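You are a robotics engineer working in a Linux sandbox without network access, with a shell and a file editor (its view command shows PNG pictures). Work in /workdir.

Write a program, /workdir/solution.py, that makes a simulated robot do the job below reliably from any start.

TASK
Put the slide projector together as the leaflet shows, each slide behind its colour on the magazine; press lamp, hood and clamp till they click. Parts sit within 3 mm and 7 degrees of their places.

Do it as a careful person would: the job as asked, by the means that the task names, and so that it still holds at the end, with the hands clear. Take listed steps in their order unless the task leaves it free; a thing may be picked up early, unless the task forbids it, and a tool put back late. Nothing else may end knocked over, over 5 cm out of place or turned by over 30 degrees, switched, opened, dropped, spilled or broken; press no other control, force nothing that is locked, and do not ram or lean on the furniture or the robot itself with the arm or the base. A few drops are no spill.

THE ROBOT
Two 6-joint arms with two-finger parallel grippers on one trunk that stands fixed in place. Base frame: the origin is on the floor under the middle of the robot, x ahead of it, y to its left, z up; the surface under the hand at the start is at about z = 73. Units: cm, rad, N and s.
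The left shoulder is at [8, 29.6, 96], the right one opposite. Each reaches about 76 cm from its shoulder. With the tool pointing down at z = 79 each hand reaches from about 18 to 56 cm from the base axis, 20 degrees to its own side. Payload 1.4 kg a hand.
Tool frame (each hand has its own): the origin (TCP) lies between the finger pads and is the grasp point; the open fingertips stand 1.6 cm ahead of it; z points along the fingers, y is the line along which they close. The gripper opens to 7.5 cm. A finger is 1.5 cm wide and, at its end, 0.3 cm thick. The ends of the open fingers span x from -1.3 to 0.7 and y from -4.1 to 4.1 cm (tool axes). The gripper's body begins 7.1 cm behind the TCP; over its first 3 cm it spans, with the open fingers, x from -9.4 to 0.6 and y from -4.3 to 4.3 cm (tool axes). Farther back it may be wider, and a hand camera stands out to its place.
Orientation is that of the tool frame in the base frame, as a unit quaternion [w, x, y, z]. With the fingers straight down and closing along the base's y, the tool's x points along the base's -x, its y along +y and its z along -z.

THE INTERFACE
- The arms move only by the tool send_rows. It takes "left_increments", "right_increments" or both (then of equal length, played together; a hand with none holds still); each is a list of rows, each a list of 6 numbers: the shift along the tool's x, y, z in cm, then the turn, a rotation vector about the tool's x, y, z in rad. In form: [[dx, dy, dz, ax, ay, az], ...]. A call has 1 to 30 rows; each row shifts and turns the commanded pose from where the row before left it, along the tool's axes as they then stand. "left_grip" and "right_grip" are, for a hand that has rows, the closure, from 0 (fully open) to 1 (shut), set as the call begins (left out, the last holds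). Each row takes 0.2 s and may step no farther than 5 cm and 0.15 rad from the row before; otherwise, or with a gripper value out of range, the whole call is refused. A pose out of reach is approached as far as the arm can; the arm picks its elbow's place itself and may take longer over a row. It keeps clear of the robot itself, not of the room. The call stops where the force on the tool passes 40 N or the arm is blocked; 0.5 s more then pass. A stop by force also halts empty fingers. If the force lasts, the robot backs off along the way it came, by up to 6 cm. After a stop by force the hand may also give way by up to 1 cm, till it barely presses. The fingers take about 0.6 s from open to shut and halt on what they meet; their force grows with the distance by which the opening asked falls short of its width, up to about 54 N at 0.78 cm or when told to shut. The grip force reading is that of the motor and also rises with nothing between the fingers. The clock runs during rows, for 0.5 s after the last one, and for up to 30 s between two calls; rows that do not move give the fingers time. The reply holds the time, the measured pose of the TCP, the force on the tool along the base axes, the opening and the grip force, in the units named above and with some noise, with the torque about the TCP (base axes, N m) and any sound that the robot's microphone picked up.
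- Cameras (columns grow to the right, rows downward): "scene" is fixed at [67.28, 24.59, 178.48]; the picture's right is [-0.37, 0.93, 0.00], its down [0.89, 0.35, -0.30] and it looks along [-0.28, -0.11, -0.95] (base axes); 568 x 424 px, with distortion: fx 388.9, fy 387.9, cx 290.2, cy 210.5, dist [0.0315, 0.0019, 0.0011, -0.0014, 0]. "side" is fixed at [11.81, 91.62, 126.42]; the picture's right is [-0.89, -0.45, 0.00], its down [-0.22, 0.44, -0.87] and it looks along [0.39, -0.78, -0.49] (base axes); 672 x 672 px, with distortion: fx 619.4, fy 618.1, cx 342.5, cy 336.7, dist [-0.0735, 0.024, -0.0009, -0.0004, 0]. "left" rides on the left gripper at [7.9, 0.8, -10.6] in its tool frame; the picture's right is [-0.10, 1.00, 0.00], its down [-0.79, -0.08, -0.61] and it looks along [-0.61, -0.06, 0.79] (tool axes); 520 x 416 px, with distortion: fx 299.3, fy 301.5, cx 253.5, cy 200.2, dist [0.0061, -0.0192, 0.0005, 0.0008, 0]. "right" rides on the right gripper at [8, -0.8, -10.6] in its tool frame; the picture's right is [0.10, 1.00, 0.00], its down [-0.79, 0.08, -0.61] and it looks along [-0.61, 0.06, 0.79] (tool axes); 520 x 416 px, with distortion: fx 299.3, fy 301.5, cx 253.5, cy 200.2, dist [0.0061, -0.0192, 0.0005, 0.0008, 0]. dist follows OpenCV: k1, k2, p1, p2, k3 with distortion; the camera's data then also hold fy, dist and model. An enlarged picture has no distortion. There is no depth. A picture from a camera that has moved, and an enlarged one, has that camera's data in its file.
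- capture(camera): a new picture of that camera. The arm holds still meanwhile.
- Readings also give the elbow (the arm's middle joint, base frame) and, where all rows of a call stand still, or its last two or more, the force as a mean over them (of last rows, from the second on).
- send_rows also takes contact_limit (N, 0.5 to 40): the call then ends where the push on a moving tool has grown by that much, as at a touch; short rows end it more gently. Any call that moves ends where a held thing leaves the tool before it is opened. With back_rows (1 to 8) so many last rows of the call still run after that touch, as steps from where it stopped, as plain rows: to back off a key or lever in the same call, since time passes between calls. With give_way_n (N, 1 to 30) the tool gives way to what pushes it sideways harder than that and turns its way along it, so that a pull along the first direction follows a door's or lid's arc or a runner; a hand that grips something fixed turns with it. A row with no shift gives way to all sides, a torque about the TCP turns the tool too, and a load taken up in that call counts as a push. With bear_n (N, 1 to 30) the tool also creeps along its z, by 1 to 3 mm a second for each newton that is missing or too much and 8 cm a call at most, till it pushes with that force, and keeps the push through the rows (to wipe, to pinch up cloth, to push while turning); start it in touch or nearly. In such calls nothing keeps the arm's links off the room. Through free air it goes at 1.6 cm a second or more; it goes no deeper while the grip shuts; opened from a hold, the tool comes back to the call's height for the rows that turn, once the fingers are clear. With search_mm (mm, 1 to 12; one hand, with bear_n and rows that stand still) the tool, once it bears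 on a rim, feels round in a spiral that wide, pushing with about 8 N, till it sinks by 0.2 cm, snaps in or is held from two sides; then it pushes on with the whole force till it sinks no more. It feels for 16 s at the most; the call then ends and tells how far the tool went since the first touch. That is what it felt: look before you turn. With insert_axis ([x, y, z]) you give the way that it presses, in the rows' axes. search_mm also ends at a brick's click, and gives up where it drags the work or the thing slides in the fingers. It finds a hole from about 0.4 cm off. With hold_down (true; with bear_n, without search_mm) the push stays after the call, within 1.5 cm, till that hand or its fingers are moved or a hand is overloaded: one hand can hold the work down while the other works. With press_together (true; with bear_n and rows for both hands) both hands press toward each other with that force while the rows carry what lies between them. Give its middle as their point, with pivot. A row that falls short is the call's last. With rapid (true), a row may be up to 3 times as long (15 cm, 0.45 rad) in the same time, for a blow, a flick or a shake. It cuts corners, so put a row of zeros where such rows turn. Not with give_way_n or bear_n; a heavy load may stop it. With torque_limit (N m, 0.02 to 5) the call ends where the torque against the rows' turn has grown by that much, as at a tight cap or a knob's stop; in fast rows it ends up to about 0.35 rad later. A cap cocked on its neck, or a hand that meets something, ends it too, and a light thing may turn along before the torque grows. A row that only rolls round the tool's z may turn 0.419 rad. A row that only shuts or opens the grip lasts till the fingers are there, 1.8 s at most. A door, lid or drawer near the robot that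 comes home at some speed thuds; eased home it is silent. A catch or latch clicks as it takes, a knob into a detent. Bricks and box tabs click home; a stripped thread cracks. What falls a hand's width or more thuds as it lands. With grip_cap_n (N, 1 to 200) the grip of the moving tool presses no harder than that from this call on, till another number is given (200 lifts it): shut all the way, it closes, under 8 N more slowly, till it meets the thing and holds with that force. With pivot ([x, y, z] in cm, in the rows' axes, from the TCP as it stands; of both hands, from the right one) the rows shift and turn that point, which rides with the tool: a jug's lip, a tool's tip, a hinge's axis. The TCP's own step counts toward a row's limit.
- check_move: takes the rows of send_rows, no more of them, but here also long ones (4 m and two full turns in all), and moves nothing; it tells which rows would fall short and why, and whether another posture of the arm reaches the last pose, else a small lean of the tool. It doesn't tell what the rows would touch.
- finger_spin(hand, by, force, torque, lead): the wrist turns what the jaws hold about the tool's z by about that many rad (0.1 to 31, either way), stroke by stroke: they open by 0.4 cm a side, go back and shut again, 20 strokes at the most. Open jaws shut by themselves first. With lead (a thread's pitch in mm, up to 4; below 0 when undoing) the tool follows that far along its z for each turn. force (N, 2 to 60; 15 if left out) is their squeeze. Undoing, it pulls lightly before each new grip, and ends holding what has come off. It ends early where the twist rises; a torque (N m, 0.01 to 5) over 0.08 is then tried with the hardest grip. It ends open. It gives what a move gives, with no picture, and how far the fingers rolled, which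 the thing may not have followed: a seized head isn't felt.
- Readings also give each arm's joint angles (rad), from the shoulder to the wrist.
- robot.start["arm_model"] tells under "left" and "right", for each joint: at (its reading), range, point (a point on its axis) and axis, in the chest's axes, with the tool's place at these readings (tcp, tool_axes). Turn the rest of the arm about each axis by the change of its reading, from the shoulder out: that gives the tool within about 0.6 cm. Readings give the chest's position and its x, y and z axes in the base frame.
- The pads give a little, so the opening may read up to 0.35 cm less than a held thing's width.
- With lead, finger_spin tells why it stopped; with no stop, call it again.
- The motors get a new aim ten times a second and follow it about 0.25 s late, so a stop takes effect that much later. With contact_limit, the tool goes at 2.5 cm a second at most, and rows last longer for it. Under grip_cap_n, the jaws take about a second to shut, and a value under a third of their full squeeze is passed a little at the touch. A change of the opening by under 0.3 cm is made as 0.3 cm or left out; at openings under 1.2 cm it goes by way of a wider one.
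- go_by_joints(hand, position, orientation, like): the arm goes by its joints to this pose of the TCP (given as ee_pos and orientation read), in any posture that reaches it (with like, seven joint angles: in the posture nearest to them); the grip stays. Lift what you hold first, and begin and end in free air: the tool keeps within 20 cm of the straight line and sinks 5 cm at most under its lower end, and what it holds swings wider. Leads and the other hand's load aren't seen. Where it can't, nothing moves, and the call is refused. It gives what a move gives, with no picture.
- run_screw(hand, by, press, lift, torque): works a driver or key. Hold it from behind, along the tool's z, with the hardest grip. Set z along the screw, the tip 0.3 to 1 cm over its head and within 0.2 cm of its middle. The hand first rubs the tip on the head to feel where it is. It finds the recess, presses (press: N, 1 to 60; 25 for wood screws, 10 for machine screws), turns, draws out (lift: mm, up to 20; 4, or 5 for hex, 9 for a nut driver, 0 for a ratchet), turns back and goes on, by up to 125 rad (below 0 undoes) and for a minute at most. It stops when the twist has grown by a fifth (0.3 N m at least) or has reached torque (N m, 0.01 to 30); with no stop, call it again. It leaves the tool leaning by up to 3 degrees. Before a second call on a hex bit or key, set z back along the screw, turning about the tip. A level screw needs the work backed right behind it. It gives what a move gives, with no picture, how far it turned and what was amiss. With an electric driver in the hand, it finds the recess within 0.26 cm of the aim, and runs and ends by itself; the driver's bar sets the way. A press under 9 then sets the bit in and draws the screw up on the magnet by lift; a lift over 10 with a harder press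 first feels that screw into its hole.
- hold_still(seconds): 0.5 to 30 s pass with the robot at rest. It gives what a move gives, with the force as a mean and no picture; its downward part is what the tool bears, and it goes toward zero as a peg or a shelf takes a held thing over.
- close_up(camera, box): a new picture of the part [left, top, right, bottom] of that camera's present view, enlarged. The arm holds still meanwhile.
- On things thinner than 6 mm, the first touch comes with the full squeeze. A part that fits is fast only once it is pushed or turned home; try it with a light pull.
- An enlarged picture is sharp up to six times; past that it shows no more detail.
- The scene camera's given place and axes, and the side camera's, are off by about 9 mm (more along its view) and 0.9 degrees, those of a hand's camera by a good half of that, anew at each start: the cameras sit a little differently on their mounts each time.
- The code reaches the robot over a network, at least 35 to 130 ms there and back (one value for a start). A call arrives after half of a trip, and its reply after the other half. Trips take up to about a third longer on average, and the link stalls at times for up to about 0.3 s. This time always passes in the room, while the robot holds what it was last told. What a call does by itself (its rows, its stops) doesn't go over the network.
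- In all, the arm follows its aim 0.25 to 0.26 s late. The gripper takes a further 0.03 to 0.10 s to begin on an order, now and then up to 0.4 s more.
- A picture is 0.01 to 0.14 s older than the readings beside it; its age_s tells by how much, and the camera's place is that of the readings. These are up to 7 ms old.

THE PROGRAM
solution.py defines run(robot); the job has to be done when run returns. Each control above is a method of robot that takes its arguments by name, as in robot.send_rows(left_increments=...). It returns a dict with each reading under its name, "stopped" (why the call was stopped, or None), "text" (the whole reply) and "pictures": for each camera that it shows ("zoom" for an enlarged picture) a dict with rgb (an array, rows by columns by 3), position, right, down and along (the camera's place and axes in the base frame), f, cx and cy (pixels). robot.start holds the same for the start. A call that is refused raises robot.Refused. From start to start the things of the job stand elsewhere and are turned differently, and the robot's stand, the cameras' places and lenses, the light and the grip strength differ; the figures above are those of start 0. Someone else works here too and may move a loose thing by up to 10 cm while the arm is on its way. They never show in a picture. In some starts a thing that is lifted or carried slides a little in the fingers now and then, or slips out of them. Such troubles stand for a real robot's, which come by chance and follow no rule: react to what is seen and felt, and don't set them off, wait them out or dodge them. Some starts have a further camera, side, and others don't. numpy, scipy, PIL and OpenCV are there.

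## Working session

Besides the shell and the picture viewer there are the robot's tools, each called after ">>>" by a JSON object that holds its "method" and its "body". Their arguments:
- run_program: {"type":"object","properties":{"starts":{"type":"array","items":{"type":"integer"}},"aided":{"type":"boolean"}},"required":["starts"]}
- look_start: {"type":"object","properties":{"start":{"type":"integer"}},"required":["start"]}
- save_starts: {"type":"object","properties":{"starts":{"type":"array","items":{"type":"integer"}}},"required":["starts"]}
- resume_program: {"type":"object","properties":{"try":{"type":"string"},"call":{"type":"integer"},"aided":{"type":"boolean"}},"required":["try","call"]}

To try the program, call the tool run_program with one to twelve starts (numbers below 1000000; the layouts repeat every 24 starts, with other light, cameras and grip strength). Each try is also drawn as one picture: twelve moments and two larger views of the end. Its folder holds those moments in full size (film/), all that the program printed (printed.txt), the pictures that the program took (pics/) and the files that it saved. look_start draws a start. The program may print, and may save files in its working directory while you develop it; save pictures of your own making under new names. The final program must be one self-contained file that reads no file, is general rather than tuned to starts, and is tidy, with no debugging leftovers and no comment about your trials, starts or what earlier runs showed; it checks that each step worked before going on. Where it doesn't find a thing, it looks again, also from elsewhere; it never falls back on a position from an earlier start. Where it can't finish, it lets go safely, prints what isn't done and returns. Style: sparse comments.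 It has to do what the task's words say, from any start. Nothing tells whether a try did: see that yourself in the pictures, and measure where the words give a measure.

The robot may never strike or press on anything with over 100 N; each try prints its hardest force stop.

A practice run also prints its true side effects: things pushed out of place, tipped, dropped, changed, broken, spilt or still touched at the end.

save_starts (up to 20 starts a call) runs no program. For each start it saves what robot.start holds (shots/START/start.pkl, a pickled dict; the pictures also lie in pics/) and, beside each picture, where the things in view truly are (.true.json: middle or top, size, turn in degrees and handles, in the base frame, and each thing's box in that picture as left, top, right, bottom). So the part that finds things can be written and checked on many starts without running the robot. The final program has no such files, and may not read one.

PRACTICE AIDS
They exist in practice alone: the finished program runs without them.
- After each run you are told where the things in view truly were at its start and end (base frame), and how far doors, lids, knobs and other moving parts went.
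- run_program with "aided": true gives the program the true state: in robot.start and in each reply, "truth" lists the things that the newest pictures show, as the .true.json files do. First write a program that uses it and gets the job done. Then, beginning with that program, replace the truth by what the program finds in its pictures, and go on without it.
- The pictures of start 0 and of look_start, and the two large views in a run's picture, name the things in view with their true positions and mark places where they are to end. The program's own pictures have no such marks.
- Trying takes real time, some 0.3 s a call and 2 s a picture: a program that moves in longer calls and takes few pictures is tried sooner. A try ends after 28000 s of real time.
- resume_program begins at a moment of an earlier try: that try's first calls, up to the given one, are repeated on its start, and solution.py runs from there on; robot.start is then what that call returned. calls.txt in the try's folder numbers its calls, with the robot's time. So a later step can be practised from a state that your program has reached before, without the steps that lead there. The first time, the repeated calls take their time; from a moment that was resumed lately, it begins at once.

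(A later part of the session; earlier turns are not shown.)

```bash
cd /workdir && cat src/plan.py
```

```text
DOWN = np.diag([-1.0, 1, -1])


def hand_points():
    """Points on the hand: place at zero opening, the side of the finger they move with, and the room they need."""
    out = []
    for z in [*np.arange(1.55, -3, -0.38), *np.arange(-3.5, -7, -0.9)]:
        back, thick = np.interp(-z, [-1.55, 5.3], [-0.6, -9.4]), np.interp(-z, [-1.55, 1.1, 5.3], [0.3, 0.8, 2.4])
        for x in np.linspace(0.7, back, int((0.7 - back) / (0.4 if z > -3 else 1.0)) + 2):
            room = 0.13 + 0.06 * max(-z, 0)
            out += [(x, s * y, z, s, room) for s in SIGNS for y in (max(-0.03 * z, 0), thick)]
    out += [(x, y, z, 0, 0.7) for x in np.linspace(-9.4, 0.7, 6) for y in np.linspace(-4.3, 4.3, 6) for z in (-7.1, -9)]
    out += [(x - 4.4, y, z, 0, 0.9) for z, r in ((-11, 3.2), (-13.5, 3.2), (-16, 4), (-18.5, 4.2), (-21, 4.2), (-25, 4)) for x, y in circle(r, n=10)]
    out += [(x, 0, -12.4, 0, 1.2) for x in (0, 2, 4, 6)] + [(-9.3, y, -11, 0, 0.7) for y in (-1.6, 1.6)]
    out += [(8.7 + x, y, -12.1 + z, 0, 0.6) for x, z in circle(1.5, n=4) for y in (-1.8, 0, 1.8)]
    out = np.array(out)
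    out = out[bunched(out[:, :3] + np.outer(out[:, 3], 9 * EY))]
    return out[:, :3], out[:, 3], out[:, 4]


HAND, FINGER_SIDE, ROOM = hand_points()
PAD = (FINGER_SIDE != 0) & (np.abs(HAND[:, 1]) < 0.06) & (HAND[:, 2] > -1.5)
HULL = HAND[ConvexHull(HAND).vertices]
TIPS = np.array([(x, y, 1.5) for x in (-0.3, 0.5) for y in (-0.1, 0.1)])
TIGHT, SWAY = 0.5 * ROOM - 0.05, 0.02 * np.maximum(-HAND[:, 2], 0)


def hand_at(opening):
    return HAND + np.outer(FINGER_SIDE * opening / 2, EY)


def clearance(T, points, room, scene, limit=0.3):
    """For each pose, the least distance from the table and from the things that its points keep beyond their room; exact up to limit."""
    T, fill = np.float32(T).reshape(-1, 4, 4), np.minimum(np.arange(-(-len(points) // BUNCH) * BUNCH), len(points) - 1).reshape(-1, BUNCH)
    points, room = np.float32(points)[fill], np.broadcast_to(np.float32(room), len(points))[fill]
    middle = (points.min(1) + points.max(1)) / 2
    size = (np.linalg.norm(points - middle[:, None], axis=2) + room).max(1) + limit
    centres, least = middle @ T[:, :3, :3].transpose(0, 2, 1) + T[:, None, :3, 3], np.full(len(T), limit, np.float32)
    i, j = np.nonzero(centres[..., 2] < TOP + size)
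    np.minimum.at(least, i, ((points[j] @ T[i, 2, :3, None])[..., 0] + T[i, 2, 3:] - TOP - room[j]).min(1))
    i, j = np.nonzero((centres[..., 2] < TOP + 14 + size) & (least > -1)[:, None])
    low, high = (centres[i, j] - size[j, None]).T.copy(), (centres[i, j] + size[j, None]).T.copy()
    for model, pose in scene:
        corners = apply(pose, model.corners)
        k = np.flatnonzero(np.all([(high[n] > corners[:, n].min()) & (low[n] < corners[:, n].max()) for n in range(3)], 0))
        if len(k):
            gaps = model.distance(apply(inv(pose), centres[i[k], j[k]]))
            k = k[(gaps < size[j[k]] + 0.1) & (least[i[k]] > -0.1)]
            local = np.float32(inv(pose)) @ T[i[k]]
            P = points[j[k]] @ local[:, :3, :3].transpose(0, 2, 1) + local[:, None, :3, 3]
            np.minimum.at(least, i[k], (model.distance(P) - room[j[k]]).min(1))
    return least


def raised(T, way):
    out = T.copy()
    out[..., :3, 3] += way
    return out


def leaning(yaw, tilt=0.0):
    """Fingers pointing down, then leant toward a heading, with the camera behind them."""
    return rot(EZ, yaw) @ rot(EY, -tilt) @ DOWN


def heading(arm, point):
    x, y = (point - arm.kin.base)[:2]
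    return np.arctan2(y, x)


def reach_to(arm, point):
    return np.linalg.norm((point - arm.kin.base)[..., :2], axis=-1)


def on_tips(point, yaws, tilts, rolls):
    """Tool poses whose shut fingertips rest on a point."""
    turns = [leaning(yaw, tilt) @ rot(EZ, roll) for yaw, tilt, roll in product(yaws, np.radians(tilts), np.radians(rolls))]
    return np.array([frame(R, point - R @ np.average(TIPS, 0, np.exp(-TIPS @ R[2] / 0.1))) for R in turns])


def way_out(T):
    """The direction in which open fingers leave a part: between straight up and straight back."""
    y, z = T[..., :3, 1], T[..., :3, 2]
    return unit(EZ - y * y[..., 2:] - z)


class Grasps:
    """The ways of holding one kind of part: tool poses in the part's frame, with width and cost."""

    def __init__(self, poses, widths, costs):
        self.poses, self.widths, self.costs = map(np.array, (poses, widths, costs))

    @classmethod
    def around(cls, model, families):
        """Each family is a closing axis, a width, points on the part, spots on the pads that meet them, and a cost."""
        poses, widths, costs = [], [], []
        for axis, width, anchors, spots, cost in families:
            first = np.cross(axis, EZ if abs(axis[2]) < 0.5 else EX)
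            zs = [rot(axis, a) @ first for a in np.radians(np.arange(0, 360, 7.5))]
            R = np.array([np.column_stack([np.cross(s * axis, z), s * axis, z]) for z in zs for s in SIGNS])
            for x, z, least, dearer in spots:
                T = np.array([frame(r, anchor - r @ [x, 0, z]) for anchor in anchors for r in R])
                gaps = model.distance(hand_at(width + 0.3) @ T[:, :3, :3].transpose(0, 2, 1) + T[:, None, :3, 3])
                touch = np.minimum(*[(gaps[:, PAD & (FINGER_SIDE == s)] < 0.28).sum(1) for s in SIGNS])
                good = ((gaps - np.where(FINGER_SIDE, 0.05, ROOM)).min(1) > 0) & (touch >= least)
                lever = np.linalg.norm(np.cross(T[:, :3, 3] + z * T[:, :3, 2] - model.centre, axis)[:, :2], axis=1)
                poses.append(T[good])
                widths.append(np.full(good.sum(), width))
                costs.append((cost + dearer + 2.0 / np.maximum(touch, 1) + 0.04 * lever)[good])
        return cls(*map(np.concatenate, (poses, widths, costs)))


FULL, TIP, CORNERS = [(-0.2, 0.75, 5, 0)], [(0.05, 1.1, 3, 0.4)], [(0.55, 1.4, 1, 0.6), (-0.45, 1.4, 1, 0.6)]


def plate_grasps(thickness, inset, edge_cost):
    ring = [(0, y, z) for y in (-inset, 0, inset) for z in (-inset, 0, inset) if y or z]
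    along, spots = (-1.6, -0.8, 0, 0.8, 1.6), FULL + TIP + CORNERS
    return [(EX, thickness, ring, FULL, 0), (EY, 5.0, [(0, 0, v) for v in along], spots, edge_cost), (EZ, 5.0, [(0, v, 0) for v in along], spots, edge_cost)]


def spins(axis, count):
    return [turn(axis, 2 * np.pi * k / count) for k in range(count)]


FAMILIES = {
    'lamp': [(EY, 2.2, [(0, 0, z) for z in (2.6, 3.2, 3.8, 4.5)], FULL + TIP, 0), (EZ, 6.0, [(0, 0, 3.0)], FULL + TIP, 1.0)],
    'mirror': plate_grasps(0.6, 1.6, 0.6), 'filter': plate_grasps(0.4, 1.6, 0.6), 'condenser': plate_grasps(0.78, 2.0, 0),
    **{c: plate_grasps(0.3, 1.65, 1.5) for c in LABELS},
    'hood': [(EY, 2.9, [(x, 0, z) for x in (-4.1, -3, -1.8, -0.5, 1, 2.2) for z in (7.7, 8.05)], FULL + TIP, 0)],
    'lens': [(EY, 3.82, [(x, 0, 0) for x in (-1.6, -1, -0.5, 0, 0.4)], FULL + TIP, 0), (EY, 4.36, [(2.7, 0, 0)], FULL + TIP, 0.7),
             (EY, 4.3, [(3.3, 0, 0), (-3.2, 0, 0)], FULL + TIP, 1.5)],
    'clamp': [(EY, 5.38, [(x, 0, z) for x in (-0.6, 0, 0.6) for z in (0.9, 1.6, 2.3, 3.1)], FULL, 0),
              *[(EY, 0.7, [(x, s * 2.34, z) for x in (-0.6, 0.6) for z in (0.9, 1.7)], FULL + TIP, 1) for s in SIGNS],
              (EZ, 0.64, [(x, y, 3.45) for x in (-0.6, 0.6) for y in (-1, 0, 1)], FULL + TIP, 1),
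              (EZ, 3.77, [(x, s * 2.34, 1.885) for x in (-0.5, 0.5) for s in SIGNS], FULL, 1),
              (EX, 2.46, [(0, y, 3.2) for y in (-2.2, 0, 2.2)], FULL + TIP, 0.5)],
    'magazine': [(EY, 5.67, [(x, 0, 1.7) for x in (-4, -2, 0, 2, 4)], FULL, 0), (EX, 0.32, [(-5.5, y, 1.8) for y in (-0.6, 0.6)], FULL, 1.5),
                 *[(EY, 0.9, [(x, s * 2.38, 1.6) for x in (-2.25, -0.75, 0.75, 2.25)], FULL, 0.7) for s in SIGNS]],
    'projector': [(EX, 0.8, [(GATE_X, AXIS_Y + y, 8.7) for y in (-2.4, -1.2, 0, 1.2, 2.4)], FULL, 0),
                  (EY, 6.4, [(GATE_X, AXIS_Y, 6.2)], FULL, 1.5), (EY, 6.4, [(GATE_X, AXIS_Y, 8.2)], FULL, 2.0)]}
SQUARE = [a @ b for a in spins(EX, 4) for b in spins(EZ, 2)]
ALIKE = {'lamp': spins(EZ, 36), 'lens': spins(EX, 36), 'mirror': spins(EX, 4), 'filter': SQUARE, 'condenser': SQUARE, 'clamp': spins(EZ, 2),
         'hood': [np.eye(4)], 'magazine': [np.eye(4)], **{c: [a @ b for a in spins(EX, 2) for b in spins(EZ, 2)] for c in LABELS}}
ROUND = {'lamp': EZ, 'lens': EX}
STANDS = {'lamp': [turn(EY, np.pi / 2)], 'lens': [np.eye(4)], 'hood': [np.eye(4)], 'magazine': [np.eye(4)],
          'condenser': [*spins(EX, 4), *spins(EY, 4)[1::2]], 'clamp': spins(EY, 4), **{c: spins(EY, 4)[1::2] for c in ('mirror', 'filter', *LABELS)}}
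HOLDERS = [(tray, (x, HOLDER_Y, BOARD + 2.5), half, 1.9) for tray, slots in (('optics tray', OPTICS_HOLDERS), ('slide tray', SLIDE_HOLDERS)) for x, half in slots]
HOLDERS += [('projector', (x, AXIS_Y, AXIS_Z), half, 2.5) for x, half in SLOTS.values()]
PICK_GAP, DROP_GAP, BACK_OFF, REGRASP = 0.45, 0.28, 5.0, 2.5


@lru_cache(None)
def grasps_of(kind):
    return Grasps.around(MODELS[kind], FAMILIES[kind])


def ease(arm, T, lift):
    """The cost of working at tool poses: infinite out of reach, least upright and well within it."""
    q, spare, free = arm.solve(T)
    cost = np.full(len(T), np.inf)
    k = np.flatnonzero((spare > 0.5) & (free > 0.06))
    for way in (lift * EZ, BACK_OFF * way_out(T[k])) if len(k) else ():
        _, more_spare, more_free = arm.solve(raised(T[k], way))
        spare[k], free[k] = np.minimum(spare[k], more_spare + 0.3), np.minimum(free[k], more_free + 0.02)
    tips = T[:, :2, 3:] + T[:, :2, :3] @ np.array([arm.kin.wrist, (10, 0, -12), (0, 0, 1.5)]).T - arm.kin.base[:2, None]
    k = (spare > 0.5) & (free > 0.06) & (tips[:, 0, 0] > 8) & (np.linalg.norm(tips, axis=1) > [15, 13, 16]).all(1)
    cost[k] = (np.maximum(1.2 - spare / 3, 0) ** 2 + np.maximum(1 - free / 0.25, 0) ** 2 + 2.0 * (1 + T[:, 2, 2]) ** 2 + 0.5 * (1 + T[:, 2, 2]))[k]
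    return cost


class Station:
    """Like poses of a part at one place, with the cost of each grasp there, by arm, in the best of them."""

    def __init__(self, kind, poses, gaps=PICK_GAP, extra=0.0, holder=None, stops=(1.0,), skews=0.0):
        self.model, self.poses, self.holder, self.stops = MODELS[kind], np.array(poses), holder, stops
        self.gaps, self.extra, self.skews = [np.broadcast_to(x, len(poses)) for x in (gaps, extra, skews)]

    def estimate(self, arms, grasps):
        """Costs by arm, pose and grasp, with nothing in the way but the table."""
        T = (self.poses[:, None] @ grasps.poses).reshape(-1, 4, 4)
        cost, k = np.full((len(arms), len(T)), np.inf), np.flatnonzero(T[:, 2, 2] < -0.3)
        k = k[(T[k, 2, :3] @ HULL.T).min(1) + T[k, 2, 3] > TOP - 0.15]
        cost[:, k] = [ease(arm, T[k], max(self.stops[0] + 1, 3)) for arm in arms] if len(k) else 0
        return cost.reshape(len(arms), len(self.poses), -1) + self.extra[:, None]

    def rate(self, arms, scene, grasps, itself=(), room=ROOM):
        T = (self.poses[:, None] @ grasps.poses).reshape(-1, 4, 4)
        opening = np.minimum(grasps.widths + 2 * self.gaps[:, None], 7.5).ravel()
        cost = self.estimate(arms, grasps).reshape(len(arms), -1)
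        for width in np.unique(opening):
            k, least = np.flatnonzero((opening == width) & np.isfinite(cost).any(0)), NEAR
            for back, up in ((0, 0.2), (1.2, 0), (2.8, 0), (BACK_OFF, 0), (0, 2.5)):
                least = np.minimum(least, clearance(raised(T[k], back * way_out(T[k]) + up * EZ), hand_at(width), room, [*scene, *itself * (up < 1)]))
                cost[:, k[least <= 0]] = np.inf
                k, least = k[least > 0], least[least > 0]
            cost[:, k] += 0.8 * np.maximum(1 - np.minimum(least, clearance(raised(T[k], 0.2 * EZ), hand_at(width), room + SWAY, scene)) / 0.3, 0)
        cost = cost.reshape(len(arms), len(self.poses), -1)
        self.grasps, self.cost, self.best = grasps, cost.min(1), cost.argmin(1)
        return self

    def tool(self, a, g):
        k = self.best[a, g]
        return self.poses[k] @ self.grasps.poses[g], min(self.grasps.widths[g] + 2 * self.gaps[k], 7.5)


def lying(thing):
    """The pose of a thing; a round one is spun so that its y axis is level."""
    T, axis = thing.pose, ROUND.get(thing.kind)
    level = np.cross(EZ, T[:3, :3] @ axis) if axis is not None else np.zeros(3)
    return T @ frame(Rot.align_vectors([axis, unit(level) @ T[:3, :3]], [axis, EY])[0].as_matrix()) if np.linalg.norm(level) > 0.3 else T


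def twists(kind):
    return [turn(ROUND[kind], a) for a in np.radians([0, 25, -25, 180, 155, 205])] if kind in ROUND else [np.eye(4)]


def swung(thing, angle):
    """The poses of a thing turned on the spot: about its middle and, if it is round, about either end."""
    ends = [s * 0.7 * thing.model.radius * thing.pose[:3, :3] @ ROUND[thing.kind] for s in SIGNS if thing.kind in ROUND]
    return [shift(P) @ turn(EZ, angle) @ shift(-P) @ lying(thing) @ S for P in thing.centre + [np.zeros(3), *ends] for S in twists(thing.kind)]


def start_station(thing, rough):
    """Where a part is taken; if rough, also with the fingers barely open, or askew so that they turn it as they close."""
    poses = [lying(thing) @ S for S in (ALIKE[thing.kind] if thing.kind in ROUND else [np.eye(4)])]
    slopes = [2.5 * T[2, 1] ** 2 * (thing.kind in ROUND) for T in poses]
    ways = [(T, room, slope + extra, 0) for T, slope in zip(poses, slopes) for room, extra in [(PICK_GAP, 0), (0.24, 1)][:1 + rough]]
    if rough and thing.parent is None:
        ways += [(T, 0.5 + 3 * a, 1.5 + 4 * a * a, s * a) for a in np.radians([12, 24, 36, 48]) for s in SIGNS for T in swung(thing, s * a)]
    poses, gaps, extra, skews = zip(*ways)
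    return Station(thing.kind, poses, gaps, extra, skews=skews)


def resting(model, R, P):
    return frame(R, P - [*(R @ model.centre)[:2], (model.points @ R[2]).min()])


def inside(world, P):
    """How far a point lies within the table's edge."""
    return cv2.pointPolygonTest(np.float32(world.outline[:, :2]), (float(P[0]), float(P[1])), True)


def free_spots(world, thing, scene):
    """Level places, well inside the table or a tray, that are far from everything and handy for one arm or for both."""
    size = np.sort(thing.model.high.max(0) - thing.model.centre)[1]
    ring = np.column_stack([circle(size + 0.3, n=8), np.zeros(8)])
    spots = [(x, y, level) for x in np.arange(27, 70, 2.0) for y in np.arange(-58, 74, 2.0) for level in [world.level([x, y, TOP])]
             if inside(world, (x, y)) > size + 3 and (world.level(ring + [x, y, TOP]) == level).all()]
    T, room = np.array([shift(p) for p in spots]), np.zeros(len(spots))
    for radius in [0.4 * size, *(size + np.arange(0, 8))]:
        points = np.array([(x, y, z + 0.25 * max(radius - size, 0)) for x, y in circle(radius, n=int(4 * radius) + 4) for z in (0.7, 2.5)])
        free = clearance(T, points, 0.55, scene) > 0
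        T, room = (T[free], room[free]) if radius <= size + 0.1 else (T, room + free * (room >= radius - size - 1.1))
< truncated lines 257-294 >
...force):
        super().__init__(a, 0, first, end, cost)
        self.way, self.force = way, force


def cheapest(cost):
    return np.unravel_index(cost.argmin(), cost.shape)


def shortlist(grasps, stations, ends):
    """For each turn of the tool, the grasps that best suit a way of resting together with another one or with an end."""
    ways = {tuple(s.poses[0][2, :3].round(1)): s for s in stations}.values()
    T = [s.poses[:, None] @ grasps.poses for s in ways]
    low = [(P[..., 2, :3] @ HULL.T).min(-1) + P[..., 2, 3] - (s.model.points @ s.poses[0][2, :3]).min() - s.poses[0][2, 3] for s, P in zip(ways, T)]
    stands = [np.where((h > -0.05) & (P[..., 2, 2] < -0.3), 3 * np.maximum(0.3 - h, 0), np.inf).min(0) for h, P in zip(low, T)]
    turns = np.unique(np.column_stack([grasps.poses[:, :3, 1:3].reshape(-1, 6), grasps.widths]).round(2) + 0.0, axis=0, return_inverse=True)[1].ravel()
    wanted = []
    for first, second in product(stands, [*stands, *ends]):
        cost = first + second + grasps.costs
        order = np.argsort(cost)[:np.isfinite(cost).sum()]
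        wanted.append(order[np.unique(turns[order], return_index=True)[1]])
    return np.unique(np.concatenate(wanted))


def connect(world, thing, start, goal, scene, room=ROOM):
    """The first move of the cheapest way between two rated stations, with up to three rests in between."""
    arms, grasps = world.arms, start.grasps
    taking, leaving = start.cost + grasps.costs, goal.cost + grasps.costs
    a, g = cheapest(taking + goal.cost)
    direct = Move(a, g, start, goal, taking[a, g] + goal.cost[a, g])
    if direct.cost <= taking.min() + leaving.min() + REGRASP:
        return direct
    stations = rests(world, thing, scene)
    if not stations:
        return direct
    wanted = shortlist(grasps, stations, [*start.cost, *goal.cost])
    some = Grasps(grasps.poses[wanted], grasps.widths[wanted], grasps.costs[wanted])
    cost, rated = np.float32([s.estimate(arms, some).min(1) for s in stations]), set()
    while True:
        holding, waiting = [leaving[:, wanted]], []
        for _ in range(3):
            waiting.append((cost + holding[-1]).min((1, 2)) + REGRASP)
            holding.append((cost + waiting[-1][:, None, None]).min(0) + some.costs)
        level, a, g = cheapest(total := np.array(holding[1:]) + start.cost[:, wanted])
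        if total.min() >= direct.cost - 0.2:
            return direct
        path = [(cost[:, a, g] + waiting[level]).argmin()]
        for n in range(level, 0, -1):
            path.append((cost[(slice(None), *cheapest(cost[path[-1]] + holding[n]))] + waiting[n - 1]).argmin())
        if rated.issuperset(path):
            return Move(a, wanted[g], start, stations[path[0]].rate(arms, scene, grasps, (), room), total.min())
        for k in set(path) - rated:
            cost[k] = stations[k].rate(arms, scene, some, (), room).cost
            rated.add(k)


def perches(thing, scene):
    """Spots near the corners of a part's top that fingertips can bear on."""
    steps, eye = np.arange(-thing.model.radius, thing.model.radius, 0.15), thing.centre + 500 * EZ
    rays = unit(lift(np.array(list(product(steps, steps))), -500))
    depth, which = [x.reshape(len(steps), -1) for x in cast(eye, rays, [(thing.model, thing.pose), *scene])[:2]]
    margin = 0.15 * cv2.distanceTransform(np.uint8((which == 0) & (np.hypot(*np.gradient(depth, 0.15)) < 0.3)), cv2.DIST_L2, 3).ravel()
    tops, spots = (eye + rays * depth.reshape(-1, 1))[margin > min(0.7 * margin.max(), 0.9)], [thing.centre]
    for _ in range(min(len(tops), 4)):
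        spots.append(tops[np.linalg.norm((tops[:, None] - spots)[..., :2], axis=2).min(1).argmax()])
    return spots[1:]


def trailing(thing, spot, way, swings, curves=False):
    """How a spot on a part and the part itself move, centimetre by centimetre, when the spot is led along."""
    spots, poses = [spot], [thing.pose]
    for _ in range(10):
        lever = (spots[-1] - apply(poses[-1], thing.model.centre)) * [1, 1, 0]
        angle = swings * np.cross(lever, way)[2] / (lever @ lever + 0.4 * thing.model.radius ** 2)
        poses.append(shift(spots[-1] + way) @ turn(EZ, angle) @ shift(-spots[-1]) @ poses[-1])
        spots.append(spots[-1] + way)
        way = rot(EZ, angle * curves) @ way
    return np.array(spots) - spot, np.array(poses)


def strokes(thing, arm, scene):
    """Ways to move a part without taking it: tool poses, opening, downward force, and the paths of the tool and of the part."""
    model, R, ways = thing.model, thing.pose[:3, :3], lift(circle(1, n=18), 0)
    halves, bottom = model.high.max(0) - model.centre, apply(thing.pose, model.points)[:, 2].min()
    yaws, tilts, rolls = heading(arm, thing.centre) + np.radians(np.arange(-45, 46, 15)), range(0, 76, 5), range(-90, 91, 30)
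    if thing.kind in ROUND and abs((axis := R @ ROUND[thing.kind])[2]) < 0.5:
        # What can roll is drawn lengthwise with the fingers astride it, or rolled by them.
        top, radius = thing.centre + 0.7 * halves.min() * EZ, halves.min()
        for yaw, along in product(yaws, (-0.7, 0, 0.7)):
            if abs(square := axis @ (ahead := rot(EZ, yaw) @ EX)) > 0.75:
                P = top + along * halves.max() * axis
                yield on_tips(P, [yaw], tilts, [0]), 1.3 * radius / abs(square), 3.5, [trailing(thing, P, way, 0) for way in ways]
            elif not along:
                way = unit((square * axis - ahead) * [1, 1, 0])
                yield on_tips(top - 0.8 * radius * way, [yaw], tilts, [0]), 0.0, 2.5, [trailing(thing, top, way, 0)]
        return
    # Drawn by its top, a part tips unless it reaches well ahead of the fingers.
    for P in perches(thing, scene):
        ahead = (P + ways * 0.9 * (P[2] - bottom) - thing.centre) * [1, 1, 0] @ R
        yield on_tips(P, yaws[2:5], tilts, rolls), 0.0, 5.5, [trailing(thing, P, way, 0.3) for way in ways[(np.abs(ahead) < halves).all(1)]]
    level = np.argsort(np.abs(R[2]))[:2]
    for (i, j), s, t in product((level, level[::-1]), SIGNS, SIGNS):
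        P, way = thing.centre + s * halves[i] * R[:, i] + t * (halves[j] - 1.2) * R[:, j], unit(-s * R[:, i] * [1, 1, 0])
        P[2] -= max(thing.centre[2] - bottom - 2.8, 0)
        if P[2] - bottom > 1 and model.distance(apply(inv(thing.pose), P[None]))[0] < 0.2:
            offsets, poses = trailing(thing, P, way, 1, True)
            yield on_tips(P - 1.5 * way, yaws[1:6], tilts, rolls), 0.0, 0.0, [(np.vstack([0 * way, offsets[1:n] + 1.3 * way]), poses[:n]) for n in (5, 7, 9, 11)]


def hardship(world, thing, scene):
    """How hard a part is to take: by its distance, by the posture, and by how far askew the fingers would be."""
    angles, grasps = np.radians(np.arange(-60, 61, 12)), grasps_of(thing.kind)
    poses = [shift(thing.centre) @ turn(EZ, a) @ shift(-thing.centre) @ lying(thing) for a in angles]
    there = Station(thing.kind, poses, extra=1.5 * (angles != 0) + 7 * np.abs(angles)).rate(world.arms, scene, grasps)
    return min((there.cost + grasps.costs).min(), 12) + max(min(reach_to(arm, thing.centre) for arm in world.arms) - 50, 0) / 5


def plan_stroke(world, thing):
    """How to push or draw a part to where it is easier to take, if there is a way."""
    scene, skin, choices = world.scene([thing]), apply(thing.pose, thing.model.skin(0.8)), []
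    skin = apply(inv(thing.pose), np.maximum(skin, [-np.inf, -np.inf, np.quantile(world.level(skin), 0.9) + 0.5]))
    for a, arm in enumerate(world.arms):
        for T, opening, force, paths in strokes(thing, arm, scene):
            hand, cost = hand_at(opening), ease(arm, T, 1.5)
            cost[clearance(raised(T, bool(force) * EZ), hand, 0.35 + 4 * SWAY, [(thing.model, thing.pose)]) <= 0] = np.inf
            T, cost = T[np.isfinite(cost)], cost[np.isfinite(cost)]
            for offsets, poses in paths if len(T) else ():
                room, tools = clearance(poses, skin, 0, scene), np.array([raised(T, way) for way in offsets])
                free = np.array([r > room[0] - 0.1 and inside(world, P[:3, 3]) > thing.model.radius + 2 for r, P in zip(room, poses)])
                free &= [reach_to(arm, thing.centre + way) <= max(reach_to(arm, thing.centre), 55) for way in offsets]
                clear = np.minimum(clearance(tools, hand, TIGHT, scene), np.minimum(*arm.solve(tools.reshape(-1, 4, 4))[1:]) - 0.03) > 0
                lengths = np.cumprod(free[:, None] & clear.reshape(len(poses), -1), 0).sum(0) - 1
                slant = 0 if force else np.linalg.norm(T[:, :3, 2] - unit(offsets[-1]), axis=1)
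                if (n := lengths[k := np.argmax(lengths - 0.5 * cost - 1.5 * slant)]) > 1:
                    start, end = Station(thing.kind, [thing.pose], 0), Thing(thing.name, poses[n])
                    start.grasps, start.best = Grasps([inv(thing.pose) @ T[k]], [opening], [0]), np.zeros((2, 1), int)
                    choices.append(Stroke(a, start, end, 0.1 * cost[k] + 0.015 * force * (T[k, 2, 3] - TOP), offsets[:n + 1], force))
    choices = sorted(choices, key=lambda stroke: stroke.cost + reach_to(world.arms[stroke.a], stroke.second.centre) / 12 + bool(stroke.force))[:50]
    for stroke in choices:
        stroke.cost += hardship(world, stroke.second, scene)
    best = min(choices, key=lambda stroke: stroke.cost, default=None)
    return best if best and best.cost < hardship(world, thing, scene) else None


def plan_pick(world, thing, goal, bias, shoves=0):
    """How to take a part on its way to a goal, or to shift it first; bias gives extra costs by arm and grasp."""
    arms, scene, grasps = world.arms, world.scene([thing]), grasps_of(thing.kind)
    goal.rate(arms, scene, grasps)
    for rough in (False, True):
        start = start_station(thing, rough).rate(arms, scene, grasps, [(thing.model, thing.pose)])
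        start.cost += bias
        move = connect(world, thing, start, goal, scene)
        if move.cost < 11:
            break
    a, g = (move.a, move.g) if np.isfinite(move.cost) else cheapest(start.cost)
    awkward = start.cost[a, g] + 3 * abs(start.skews[start.best[a, g]]) > (3 + 0.4 * shoves ** 2 if np.isfinite(move.cost) else 1)
    return (awkward and thing.parent is None and np.isfinite(goal.cost.min()) and plan_stroke(world, thing)) or move


def in_hand(world, thing, more=None):
    """A station that allows only the present hold, which comes first among its grasps."""
    arm, start = thing.parent, Station(thing.kind, [thing.pose])
    parts = [Grasps([inv(thing.local)], [arm.width], [0]), *([more] if more else [])]
    start.grasps = Grasps(*[np.concatenate([getattr(g, k) for g in parts]) for k in ('poses', 'widths', 'costs')])
    start.cost = np.full((2, len(start.grasps.poses)), np.inf)
    start.cost[world.arms.index(arm), 0] = 0
    return start


def plan_rest(world, thing):
    """The easiest place to put a held part down."""
    a, start, scene = world.arms.index(thing.parent), in_hand(world, thing), world.scene([thing])
    moves = [Move(a, 0, start, s, s.rate(world.arms, scene, start.grasps, (), TIGHT - 0.1).cost[a, 0]) for s in rests(world, thing, scene)]
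    return min(moves, key=lambda move: move.cost, default=Move(a, 0, start, start, np.inf))


def plan_place(world, thing, goal, firm):
    """Where to take a part as it now lies in the hand; straight to the goal only if the hold is firm."""
    start, scene = in_hand(world, thing, grasps_of(thing.kind)), world.scene([thing])
    goal.rate(world.arms, scene, start.grasps, (), TIGHT).cost[:, 0] += 0 if firm else np.inf
    move = connect(world, thing, start, goal, scene, TIGHT)
    return move if np.isfinite(move.cost) else plan_rest(world, thing)


# Where the hands work on the projector: the line along which they close, their points, and their most lean.
WORK = {'filter': (EX, [(-11, AXIS_Y, 9), (-0.6, AXIS_Y, 9)], 40), 'hood': (EY, [(HOOD_X, AXIS_Y, 12), (HOOD_X, AXIS_Y, 17)], 24),
        'clamp': (EY, [(CRADLE_X, AXIS_Y, 8), (CRADLE_X, AXIS_Y, 10)], 40), 'magazine': (EY, [(*WELL, 6)], 32),
        'red': (EX, [(-3.5, WELL[1], 9), (5.5, WELL[1], 9)], 40)}


def pulls(world, done):
    """Free ways along the table for the projector, in the order of how well they bring it within reach."""
    projector = world['projector']
    steps = np.array([(-x, y, 0) for x in np.arange(0, 22.0) for y in np.arange(-10, 11, 2.0)])
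    along = lambda ways: raised(np.tile(projector.pose, (len(ways), 1, 1)), ways)
    cost = 0.05 * np.linalg.norm(steps, axis=1) + 0.7 * steps.any(1)
    for name in set(WORK) - set(done):
        axis, points, most = WORK[name]
        turns = [rot(axis, a) @ rot(EZ, np.pi * (k + axis[0] / 2)) @ DOWN for a in np.radians(np.arange(-most, most + 1, 8)) for k in (0, 1)]
        T = along(steps)[:, None, None] @ np.array([[frame(R, P) for P in points] for R in turns])
        strains = np.array([ease(arm, T.reshape(-1, 4, 4), 3).reshape(T.shape[:3]).max(2).min(1) for arm in world.arms])
        strains[np.argmax([np.linalg.norm(arm.kin.base - world.things.get(name, projector).centre) for arm in world.arms])] += 1.2
        cost += np.minimum(strains.min(0), 4)
    corners, scene = rectangle(-13.2, 13.2, -8.5, 8.5), world.scene([projector, *world.riders(projector)])
    rim = np.vstack([lift(np.linspace(a, b, 36), z) for a, b in zip(corners, np.roll(corners, 1, 0)) for z in (1.6, 3.4)])
    rooms = np.array([clearance(along(s * steps), rim, 0, [(model, raised(T, EZ)) for model, T in scene], 1.5) for s in np.linspace(0, 1, 20)])
    overhang = np.array([-min(inside(world, P + step) for P in apply(projector.pose, lift(corners, 0))) for step in steps])
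    for k in np.argsort(cost + steps.any(1) * (0.8 * (1.5 - rooms[5:].min(0)) + 0.3 * np.maximum(overhang + 0.5, 0))):
        if not steps[k].any() or (rooms[:, k].min() > min(rooms[0, k], 0.55) - 0.12 and rooms[5:, k].min() > 0.05 and overhang[k] < 3):
            yield steps[k]


def plan_pull(world, done, helps=lambda: True):
    """The best way for the projector of those that pass a test with it there; none if it is best left alone."""
    projector, tried = world['projector'], []
    for step in pulls(world, done):
        if len(tried) < 20 and all(np.linalg.norm(step - other) > 1.9 for other in tried):
            home, projector.local = projector.local, raised(projector.local, step)
            good, projector.local = helps(), home
            if good:
                return step if step.any() else None
            tried.append(step)


def plan_haul(world, step, bias):
    """How to hold the projector for a pull."""
    projector, grasps = world['projector'], grasps_of('projector')
    start = Station('projector', [projector.pose]).rate(world.arms, world.scene([projector]), grasps, [(projector.model, projector.pose)])
    end = Station('projector', [raised(projector.pose, step)]).rate(world.arms, world.scene([projector, *world.riders(projector)]), grasps)
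    cost = start.cost + end.cost + grasps.costs + bias
    return Move(*cheapest(cost), start, end, cost.min())
```

```bash
cd /workdir && cat src/act.py; cat t28.py; cat t4.py
```

```text
SIGHT = np.radians(29)
SAFE, CEILING = 1.4, TOP + 10.5
STICK = np.array([3.5, 6, -8, 4, 2.5, 2.5]) / 1000
PADS = (0, 0, 0.7)
STIFFNESS = np.array([80, 80, 80, 20, 10, 10]) * 100.0


class Trouble(Exception):
    """A step went otherwise than planned."""


class NoWay(Trouble):
    """An arm cannot get to a pose."""


class Misfit(Trouble):
    """A part does not go in as it is held."""


class Shifted(Trouble):
    """A part has been seen elsewhere than the plan took it to be."""


class Lost(Trouble):
    def __init__(self, thing):
        super().__init__(f'the {thing.name} is not where it was')
        self.thing = thing


class Stuck(Exception):
    """The job cannot go on."""


def between(A, B, share):
    return frame(A[:3, :3] @ rot(rotvec(A[:3, :3].T @ B[:3, :3]), share), A[:3, 3] + share * (B[:3, 3] - A[:3, 3]))


def apart(A, B):
    d = difference(A, B)
    return np.linalg.norm(d[:3]), np.linalg.norm(d[3:])


def paced(poses, speed):
    """Evenly spaced poses along a chain, closer at both ends."""
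    lengths = np.array([max(d, 28 * a) for d, a in map(apart, poses, poses[1:])]) + 1e-6
    marks, total = np.concatenate([[0], np.cumsum(lengths)]), lengths.sum()
    out, at = [], 0.0
    while at < total - 1e-9:
        at = min(at + min(speed, 0.8 + 0.5 * at, 0.5 + 0.4 * (total - at)), total)
        k = min(np.searchsorted(marks, at), len(lengths)) - 1
        out.append(between(poses[k], poses[k + 1], (at - marks[k]) / lengths[k]))
    return out


def shaken(arm, aims, sizes):
    """Aims with a slight wobble that keeps the joints from sticking."""
    phase = np.pi / 2 * (np.arange(len(aims))[:, None] + [0.5, 1.5, 1.5, 1.5, 0.5, 0.5])
    wobble = np.sign(np.sin(phase)) * STICK * np.reshape(sizes, (-1, 1))
    return [arm.kin.forward(q) for q in arm.kin.solve(np.array(aims))[0] + wobble]


def bent(arm, reading, force, point=PADS):
    """Where a force on a point of the tool takes the soft joints."""
    q = arm.kin.solve(reading)[0]
    axes, points, _ = arm.axes(q + arm.error[:6])
    levers = apply(arm.kin.forward(q + arm.error[:6]), point) - points
    return arm.kin.forward(q + np.cross(axes, levers) @ (force @ arm.stand[:3, :3]) / STIFFNESS)


def pushing(arm, T, force, point=PADS):
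    """The aim that makes a tool which is held at a pose push with a given force."""
    return bent(arm, arm.reading(T), force, point)


def aimed(arm, point, yaw, zenith, distance):
    R = leaning(yaw, zenith - SIGHT)
    return frame(R, point - R @ (arm.mount[:3, 3] + distance * np.array([-np.sin(SIGHT), 0, np.cos(SIGHT)])))


def within_reach(arm, T):
    for _ in range(4):
        q, spare, _ = arm.solve(T)
        if spare < 0.5:
            T = raised(T, (0.55 - spare) * 1.2 * unit(arm.kin.base - apply(T, arm.kin.wrist)) * [1, 1, 0])
    return np.clip(arm.solve(T)[0], arm.kin.range[:, 0] + 0.03, arm.kin.range[:, 1] - 0.03)


def gap(A, B):
    return np.linalg.norm(A.reshape(-1, 1, 3) - B.reshape(-1, 3), axis=-1).min()


class Body:
    """Moves the arms clear of all that is known, and looks through the cameras."""

    def __init__(self, robot):
        self.robot, self.world = robot, World(robot.start)
        self.arms, self.clicks, self.barred = self.world.arms, 0, []

    def call(self, name, **arguments):
        try:
            reply = getattr(self.robot, name)(**arguments)
        except self.robot.Refused as refusal:
            raise Trouble(f'a move was refused: {refusal}') from refusal
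        for arm in self.arms:
            self.world.follow(arm, arm.take(reply))
        self.clicks += bool(re.search(r'heard:.*(snap|click)', reply['text']))
        return reply

    def send(self, arm, aims, opening=None, **options):
        """Commands poses, one a row, and keeps track of the last."""
        if opening is not None:
            options[arm.side + '_grip'] = float(np.clip(1 - opening / 7.5, 0, 1))
        for k in range(0, len(aims), 30):
            chain = [arm.aim, *aims[k:k + 30]]
            rows = [[*S[:3, 3].tolist(), *rotvec(S).tolist()] for S in (inv(A) @ B for A, B in zip(chain, chain[1:]))]
            reply = self.call('send_rows', **{arm.side + '_increments': rows}, **options)
            arm.aim, stopped, short = chain[-1], reply['stopped'], 'out of reach' in reply['text']
            if stopped or short:
                arm.aim, arm.rests = arm.read, 0
            if (load := self.load(arm)) and opening is None and arm.opening < 0.6 * arm.width:
                self.world.forget(load)
                raise Trouble(f'the {load.name} slipped out of the fingers')
            if stopped:
                raise Trouble(f'the {arm.side} arm was stopped: {stopped}')
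            if short:
                self.barred.append(aims[-1][:3, 3])
                raise NoWay(f'the {arm.side} arm fell short')

    def grip(self, arm, opening, **options):
        self.send(arm, [arm.aim] * 2, opening, **options)

    def move(self, arm, poses, speed=1.5, steady=False, lag=3.0, **options):
        """Moves through free air; a steady move ends in a dying wobble, and learns how far the tool rests off its aim, up to lag."""
        aims = paced([arm.aim, *map(arm.reading, poses)], speed)
        if steady:
            aims += shaken(arm, aims[-1:] * 13, [*np.linspace(1.9, 0.7, 12), 0])
        self.send(arm, aims, **options)
        off = apart(arm.aim, arm.read)[0]
        if steady and off < lag:
            arm.rests = 1 + arm.rests * (off < 0.6)
            arm.aim = between(arm.aim, arm.read, max(1 / arm.rests, 0.3))
        elif off > 2.0:
            self.relax(arm)
            arm.aim, arm.rests = arm.read, 0
            raise Trouble(f'the {arm.side} arm was held up')

    def feel(self, arm, T):
        """Moves slowly, wobbling, toward a pose that may lie beyond a touch."""
        aims = paced([arm.aim, arm.reading(T)], 0.18)
        self.send(arm, shaken(arm, aims + aims[-1:] * 4, [1.1] * len(aims) + [1.1, 1.1, 0.8, 0]))

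    def bear(self, arm, T, force):
        """Pushes straight down, wobbling, so that a bevel can draw a part in."""
        aims = paced([arm.aim, pushing(arm, T, -force * EZ)], 0.3)
        self.send(arm, shaken(arm, aims + aims[-1:] * 8, [1.3] * (len(aims) + 6) + [0.8, 0]))

    def relax(self, arm):
        self.send(arm, paced([arm.aim, arm.read], 1.5))

    def load(self, arm):
        return next((t for t in self.world.things.values() if t.parent is arm), None)

    def outline(self, arm, opening):
        """Points on a hand and its load, with the room that each needs."""
        load, points, room = self.load(arm), hand_at(opening), np.minimum(ROOM, 0.7)
        skin = apply(load.local, load.model.skin(0.8)) if load else np.zeros((0, 3))
        return np.vstack([points, skin]), np.concatenate([room, np.zeros(len(skin))])

    def room(self, arm, poses, opening):
        return clearance(np.array(poses), *self.outline(arm, opening), self.world.scene([self.load(arm)]), NEAR)

    def clear_above(self, arm, T, opening):
        """Poses from T up to where there is room enough to travel."""
        poses = [arm.true(within_reach(arm, raised(T, h * EZ))) if h else T for h in np.arange(0, 17, 1.5)]
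        low = np.array([apply(P, self.outline(arm, opening)[0])[:, 2].min() for P in poses])
        return poses[:np.argmax(np.minimum(self.room(arm, poses, opening), SAFE + 0.2) + 0.1 * np.minimum(low, CEILING)) + 1]

    def route(self, arm, end, opening):
        """Joint angles along the lowest arch to a pose that leaves room all the way."""
        q0, q1 = arm.q, arm.solve(end)[0]
        count = int(max(np.abs(q1 - q0).max() / 0.08, apart(arm.pose, end)[0] / 2)) + 2
        line = [arm.true(q) for q in np.linspace(q0, q1, count)]
        low, high = sorted((line[0][2, 3], line[-1][2, 3]))
        ends, best = self.room(arm, [line[0], line[-1]], opening), None
        for level in (low, high, *(high + np.array([2, 4, 7, 10, 14, 20]))):
            heights = lambda T: np.arange(T[2, 3], level, 1.5)
            poses = [(line[0], z) for z in heights(line[0])] + [(T, max(T[2, 3], level)) for T in line] + [(line[-1], z) for z in heights(line[-1])[::-1]]
            way = [within_reach(arm, raised(T, (z - T[2, 3]) * EZ)) for T, z in poses]
            room = self.room(arm, [arm.true(q) for q in way], opening)
            short = (np.minimum(SAFE, np.minimum(*[e + 0.3 * np.arange(len(way))[::s] for e, s in zip(ends - 0.25, (1, -1))])) - room).max()
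            if best is None or short < best[0]:
                best = short, way
            if short <= 0:
                break
        if best[0] > SAFE - 0.3:
            raise NoWay(f'the {arm.side} arm has no free way')
        return best[1]

    def other(self, arm):
        return self.arms[arm is self.arms[0]]

    def travel(self, arm, end, opening=None):
        width = arm.opening if opening is None else opening
        way, other = self.route(arm, end, max(width, arm.opening)), self.other(arm)
        if gap(np.array([arm.skeleton(q) for q in way[::2] + way[-1:]]), other.skeleton(other.q)) < 16:
            self.park(other)
        self.move(arm, [*map(arm.true, way[1:-1]), end], 2.5 if self.load(arm) else 3.9, opening=opening)

    def park(self, arm):
        side = np.sign(arm.kin.base[1])
        T = frame(leaning(0), [42, 33 * side, 90]) if self.load(arm) else frame(leaning(1.3 * side, 0.25), [14, 60 * side, 101])
        if apart(arm.pose, T)[0] > 6:
            self.move(arm, [arm.true(q) for q in self.route(arm, T, arm.opening)[1:]], 3.9)

    def visit(self, arm, T, cost):
        """Takes an empty hand to a vantage; tells whether it got there."""
        with suppress(NoWay):
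            if np.isfinite(cost):
                self.travel(arm, T, 7.5)
                return True
        return False

    def zoom(self, camera, corner, size):
        return self.robot.close_up(camera=camera, box=[int(v) for v in (*corner, *(corner + size))])['pictures']['zoom']

    def picture(self, arm, corner, size):
        picture = self.zoom(arm.side, corner, size)
        self.world.follow(arm, pose_of(picture) @ inv(arm.mount))
        return View(picture, arm.camera.pose)

    def look(self, arm, point, radius):
        """A picture by a hand's camera that takes in a ball about a point."""
        lens, Q = arm.lens, apply(inv(arm.camera.pose), point)
        half = lens['size'] / 2 * np.clip(2 * radius * lens['f'] / Q[2] / lens['size'][1], 0.2, 0.8)
        middle = np.clip(Q[:2] / Q[2] * lens['f'] + [lens['cx'], lens['cy']], half, lens['size'] * [1, 0.81] - half)
        return self.picture(arm, middle - half, 2 * half)

    def sees(self, arm, point):
        Q = apply(inv(arm.camera.pose), point)
        return 8 < Q[2] < 70 and abs(Q[0]) < 0.65 * Q[2] and -0.45 < Q[1] / Q[2] < 0.35

    def vantage(self, arm, point, distances, zeniths, extra):
        """The handiest pose from which a hand's camera sees a point, and its cost."""
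        yaws = heading(arm, point) + np.radians(np.arange(-90, 91, 15))
        ways = np.array(list(product(yaws, np.radians([*zeniths, 64, 73]), [*distances, 58])))
        T = np.array([aimed(arm, point, *way) for way in ways])
        cost = ease(arm, T, 0) + 1.5 * (ways[:, 1:] > [1.1, 55]).sum(1) + 0.01 * np.linalg.norm(T[:, :3, 3] - arm.pose[:3, 3], axis=1)
        cost += sum(2.0 * (np.linalg.norm(T[:, :3, 3] - P, axis=1) < 8) for P in self.barred)
        k = np.flatnonzero(np.isfinite(cost))
        if len(k):
            cost[k] += np.where(self.room(arm, T[k], 7.5) > SAFE, [extra(apply(P, arm.mount[:3, 3]), P) for P in T[k]], np.inf)
        return T[cost.argmin()], cost.min()

    def go_and_see(self, *wishes):
        """Sends the empty hand with the best vantage there; returns its arm if it arrives."""
        T, cost, arm = min(((*self.vantage(arm, *wishes), arm) for arm in self.arms if not self.load(arm)), key=lambda choice: choice[1])
        return arm if self.visit(arm, T, cost) else None

    def overview(self):
        """The whole table in one sharp picture from the camera overhead."""
        for arm in self.arms:
            self.park(arm)
        wide = self.robot.capture(camera='scene')['pictures']['scene']
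        view = View(wide, self.world.overhead.pose)
        table = np.array([[x, y, TOP + 1] for x in np.arange(24, 86, 2.0) for y in np.arange(-58, 72, 2.0)])
        uv = view.project(table)
        uv = uv[view.holds(uv, 0)]
        size = (view.size * view.f / np.median(view.depth(table)) / 9.5).astype(int)
        spaced = lambda values, k: np.clip(np.linspace(values.min(), values.max() - size[k], int(np.ptp(values) / (size[k] - 3)) + 1), 0, view.size[k] - size[k]).astype(int)
        corners = [(x, y) for y in spaced(uv[:, 1], 1) for x in spaced(uv[(uv[:, 1] >= y) & (uv[:, 1] <= y + size[1]), 0], 0)]
        return Survey(View(stitch(wide, [self.zoom('scene', corner, size) for corner in corners]), view.pose))

    def find_fingers(self, arm):
        """Learns how the camera sits on the hand from the open fingers."""
        world, view = self.world, self.picture(arm, arm.lens['size'] * [0.25, 0.31], 0.48 * arm.lens['size'])
        result = fit(view, finger_model(round(arm.opening, 2)), arm.pose, 2 * world.filter.doubt(world.seen_from(arm.camera, arm)) + BLUR)
        if result.support > 0.45:
            world.absorb(view, arm.camera, arm, result)
        return result.support > 0.45

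    def get_bearings(self, arm):
        """Learns the errors of an arm afresh from views of the projector and of the tray on its side."""
        world = self.world
        world.unlearn(arm)
        known = arm.opening > 7 and self.find_fingers(arm)
        trays = sorted((t for t in world.things.values() if 'tray' in t.name), key=lambda t: reach_to(arm, t.centre))
        for thing, swing in [(world['projector'], 0), (world['projector'], 60), *[(tray, -45) for tray in trays[:1]]]:
            wish = heading(arm, thing.centre) - np.sign(arm.kin.base[1]) * np.radians(swing)
            T, cost = self.vantage(arm, thing.centre, [33], (30, 40, 50), lambda eye, T: 2 * abs(wrap(np.arctan2(-T[1, 0], -T[0, 0]) - wish)))
            if self.visit(arm, T, cost):
                known = known or self.find_fingers(arm)
                if not swing:
                    self.inspect_from_above(thing)
                world.observe(self.look(arm, thing.centre, 16), arm.camera)

    def inspect(self, arm, thing, point=None):
        view = self.look(arm, thing.centre if point is None else point, min(thing.model.radius, 11) + 3.5)
        return self.world.observe(view, arm.camera, thing)

    def inspect_from_above(self, thing):
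        wide = View(self.robot.start['pictures']['scene'], self.world.overhead.pose)
        size = wide.size * 30 * wide.f / wide.depth(thing.centre) / wide.size[1]
        corner = np.clip(wide.project(thing.centre) - size / 2, 0, wide.size - size)
        return self.world.observe(View(self.zoom('scene', corner, size), wide.pose), self.world.overhead, thing)

    def hidden(self, eye, targets, scene):
        return (cast(eye, unit(targets - eye), scene)[0] < np.linalg.norm(targets - eye, axis=1) - 0.7).mean()

    def views_of(self, thing):
        """Fits of a thing: from where the hands are, from other sides, and from overhead."""
        eyes = []
        for arm in sorted(self.arms, key=lambda arm: np.linalg.norm(arm.pose[:3, 3] - thing.centre)):
            if self.sees(arm, thing.centre):
                eyes.append(arm.camera.pose[:3, 3])
                yield self.inspect(arm, thing)
        for _ in range(3):
            targets, scene = apply(thing.pose, thing.model.skin(2.0)), self.world.scene([thing])
            cost = lambda eye, T: 3 * self.hidden(eye, targets, scene) + sum(max(unit(eye - thing.centre) @ unit(e - thing.centre), 0) ** 6 for e in eyes)
            if arm := self.go_and_see(thing.centre, (22, 32, 45), (20, 35, 50), cost):
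                eyes.append(arm.camera.pose[:3, 3])
                yield self.inspect(arm, thing)
        yield self.inspect_from_above(thing)

    def search(self, name, hint):
        """Looks for a thing with the hands' cameras, beginning near a hint."""
        spots = [np.array([x, y, TOP]) for x in (34, 50, 66) for y in range(-40, 61, 20)]
        for point in [np.array([*hint[:2], TOP])] * 2 + sorted(spots, key=lambda P: np.linalg.norm(P - hint)):
            fresh = lambda eye, T: 2 * (gap(eye, np.array([arm.camera.pose[:3, 3] for arm in self.arms])) < 15)
            if arm := self.go_and_see(point, (30, 38), (10, 25, 40), fresh):
                view = self.look(arm, point, 16)
                self.world.observe(view, arm.camera)
                survey = Survey(view)
                for model, pose in self.world.scene(hands=True):
                    if not any(model is MODELS[tray] for tray in ('optics tray', 'slide tray')):
                        survey.take(model, pose, 0 if model is MODELS['projector'] else -1)
                if self.world.discover(survey, arm.camera, name, 0.45):
                    return True
        return False
from lib import *
import resume
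np.set_printoptions(precision=2,suppress=True,linewidth=200)
n=int(sys.argv[1])
J=resume.job_at('028_start94',n,globals()); W=J.world; t=W['hood']; g=grasps_of('hood')
print(t.centre, W['projector'].centre, W.outline[:,0].min())
print([round(cv2.pointPolygonTest(np.float32(W.outline[:, :2]), (float(P[0]), float(P[1])), True),1) for P in apply(W['projector'].pose,lift(rectangle(-13.2,13.2,-8.5,8.5),0))])
goal=J.goal(t); sc=W.scene([t]); goal.rate(W.arms,sc,g)
st=start_station(t,False).rate(W.arms,sc,g,[(t.model,t.pose)])
print('start',st.cost.min(1),'goal',goal.cost.min(1),np.isfinite(goal.cost).sum(1))
m=connect(W,t,st,goal,sc); print(m.cost)
R=rests(W,t,sc); print(len(R),[tuple(P[:2]) for P in free_spots(W,t,sc)])
print([tuple(s[:2]) for s in islice(pulls(W,J.done),10)])
from lib import *
import time
def world_of(s):
    D,out=pickle.load(open(f'v/det{s}.pkl','rb')); W=World(startof(s)); W.outline=out
    for n,T in D.items(): W.put(n,T,spread(.1,1))
    for n in ('mirror','filter',*LABELS): W[n].parent=Place(np.eye(4))
    return W
def seats(W):
    P=W['projector'].pose; M=P@shift(*WELL,DECK)
    return [(n,P@s.pose,s.stops) for n,s in SEATS.items()]+[(c,M@shift(1.5*(k-3),0,2.875),(2.7,)) for k,c in enumerate(LABELS)]
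def runplan(W,only=None):
    line=''; tot=0
    for n,G,stops in seats(W):
        t=W[n]; goal=Station(t.kind,[G@S for S in ALIKE[t.kind]],DROP_GAP,stops=stops)
        if n in LABELS[1:-1] or (only and n not in only): t.local=G; continue
        m=plan_pick(W,t,goal,0)
        if not np.isfinite(m.cost):
            new=lambda: Station(t.kind,[dict((a,b) for a,b,_ in seats(W))[n]@S for S in ALIKE[t.kind]],DROP_GAP,stops=stops)
            step=plan_pull(W,[],lambda: np.isfinite(plan_pick(W,t,new(),0).cost))
            if step is not None: W['projector'].local=raised(W['projector'].local,step); goal=new(); m=plan_pick(W,t,goal,0); line+=f' pull{step[:2]}'
        for _ in range(3):
            if isinstance(m,Stroke): line+=f' drag{m.force:.0f}N{np.linalg.norm(m.way[-1]):.0f}cm/{np.degrees(np.arccos(-m.first.tool(m.a,0)[0][2,2])):.0f}/{m.cost:.1f}'; t.local=m.second.pose; m=plan_pick(W,t,goal,0)
        tot+=min(m.cost,20)
        if isinstance(m,Stroke): line+=' STILL'
        elif np.isfinite(m.cost):
            k=m.first.best[m.a,m.g]
            if m.cost>3 or line[-20:].count('drag') or m.second is not goal: line+=f" {n[:4]}{'' if m.second is goal else '*'}{'~' if m.first.skews[k] else '!' if m.first.extra[k] else ''}{m.cost:.1f}"
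        else: line+=f" {n[:4].upper()}:"+('s' if not np.isfinite(m.first.cost.min()) else '')+('g' if not np.isfinite(goal.cost.min()) else '')
        t.local=G
    return line,tot
if __name__=='__main__':
  for s in map(int,sys.argv[1:]):
        t0=time.time(); W=world_of(s); P=W['projector']
        X=float(os.environ.get('X',99)); edge=W.outline[:,0].min()
        d=0*max(X-P.local[0,3], edge+1-apply(P.pose,P.model.points)[:,0].min())
        P.local=shift(min(d,0),0,0)@P.local
        step=plan_pull(W,[]); txt=''
        if step is not None:
            h=plan_haul(W,step,0); txt=f"pull {step[:2]} {'LR'[h.a]} w={h.first.grasps.widths[h.g]} c={h.cost:.1f} tilt={np.degrees(np.arccos(-h.first.tool(h.a,h.g)[0][2,2])):.0f} |"
            if np.isfinite(h.cost): P.local=raised(P.local,step)
        line,tot=runplan(W); print(s,f'x={P.local[0,3]:.0f}',txt,line,f'{time.time()-t0:.0f}s',flush=True)
```

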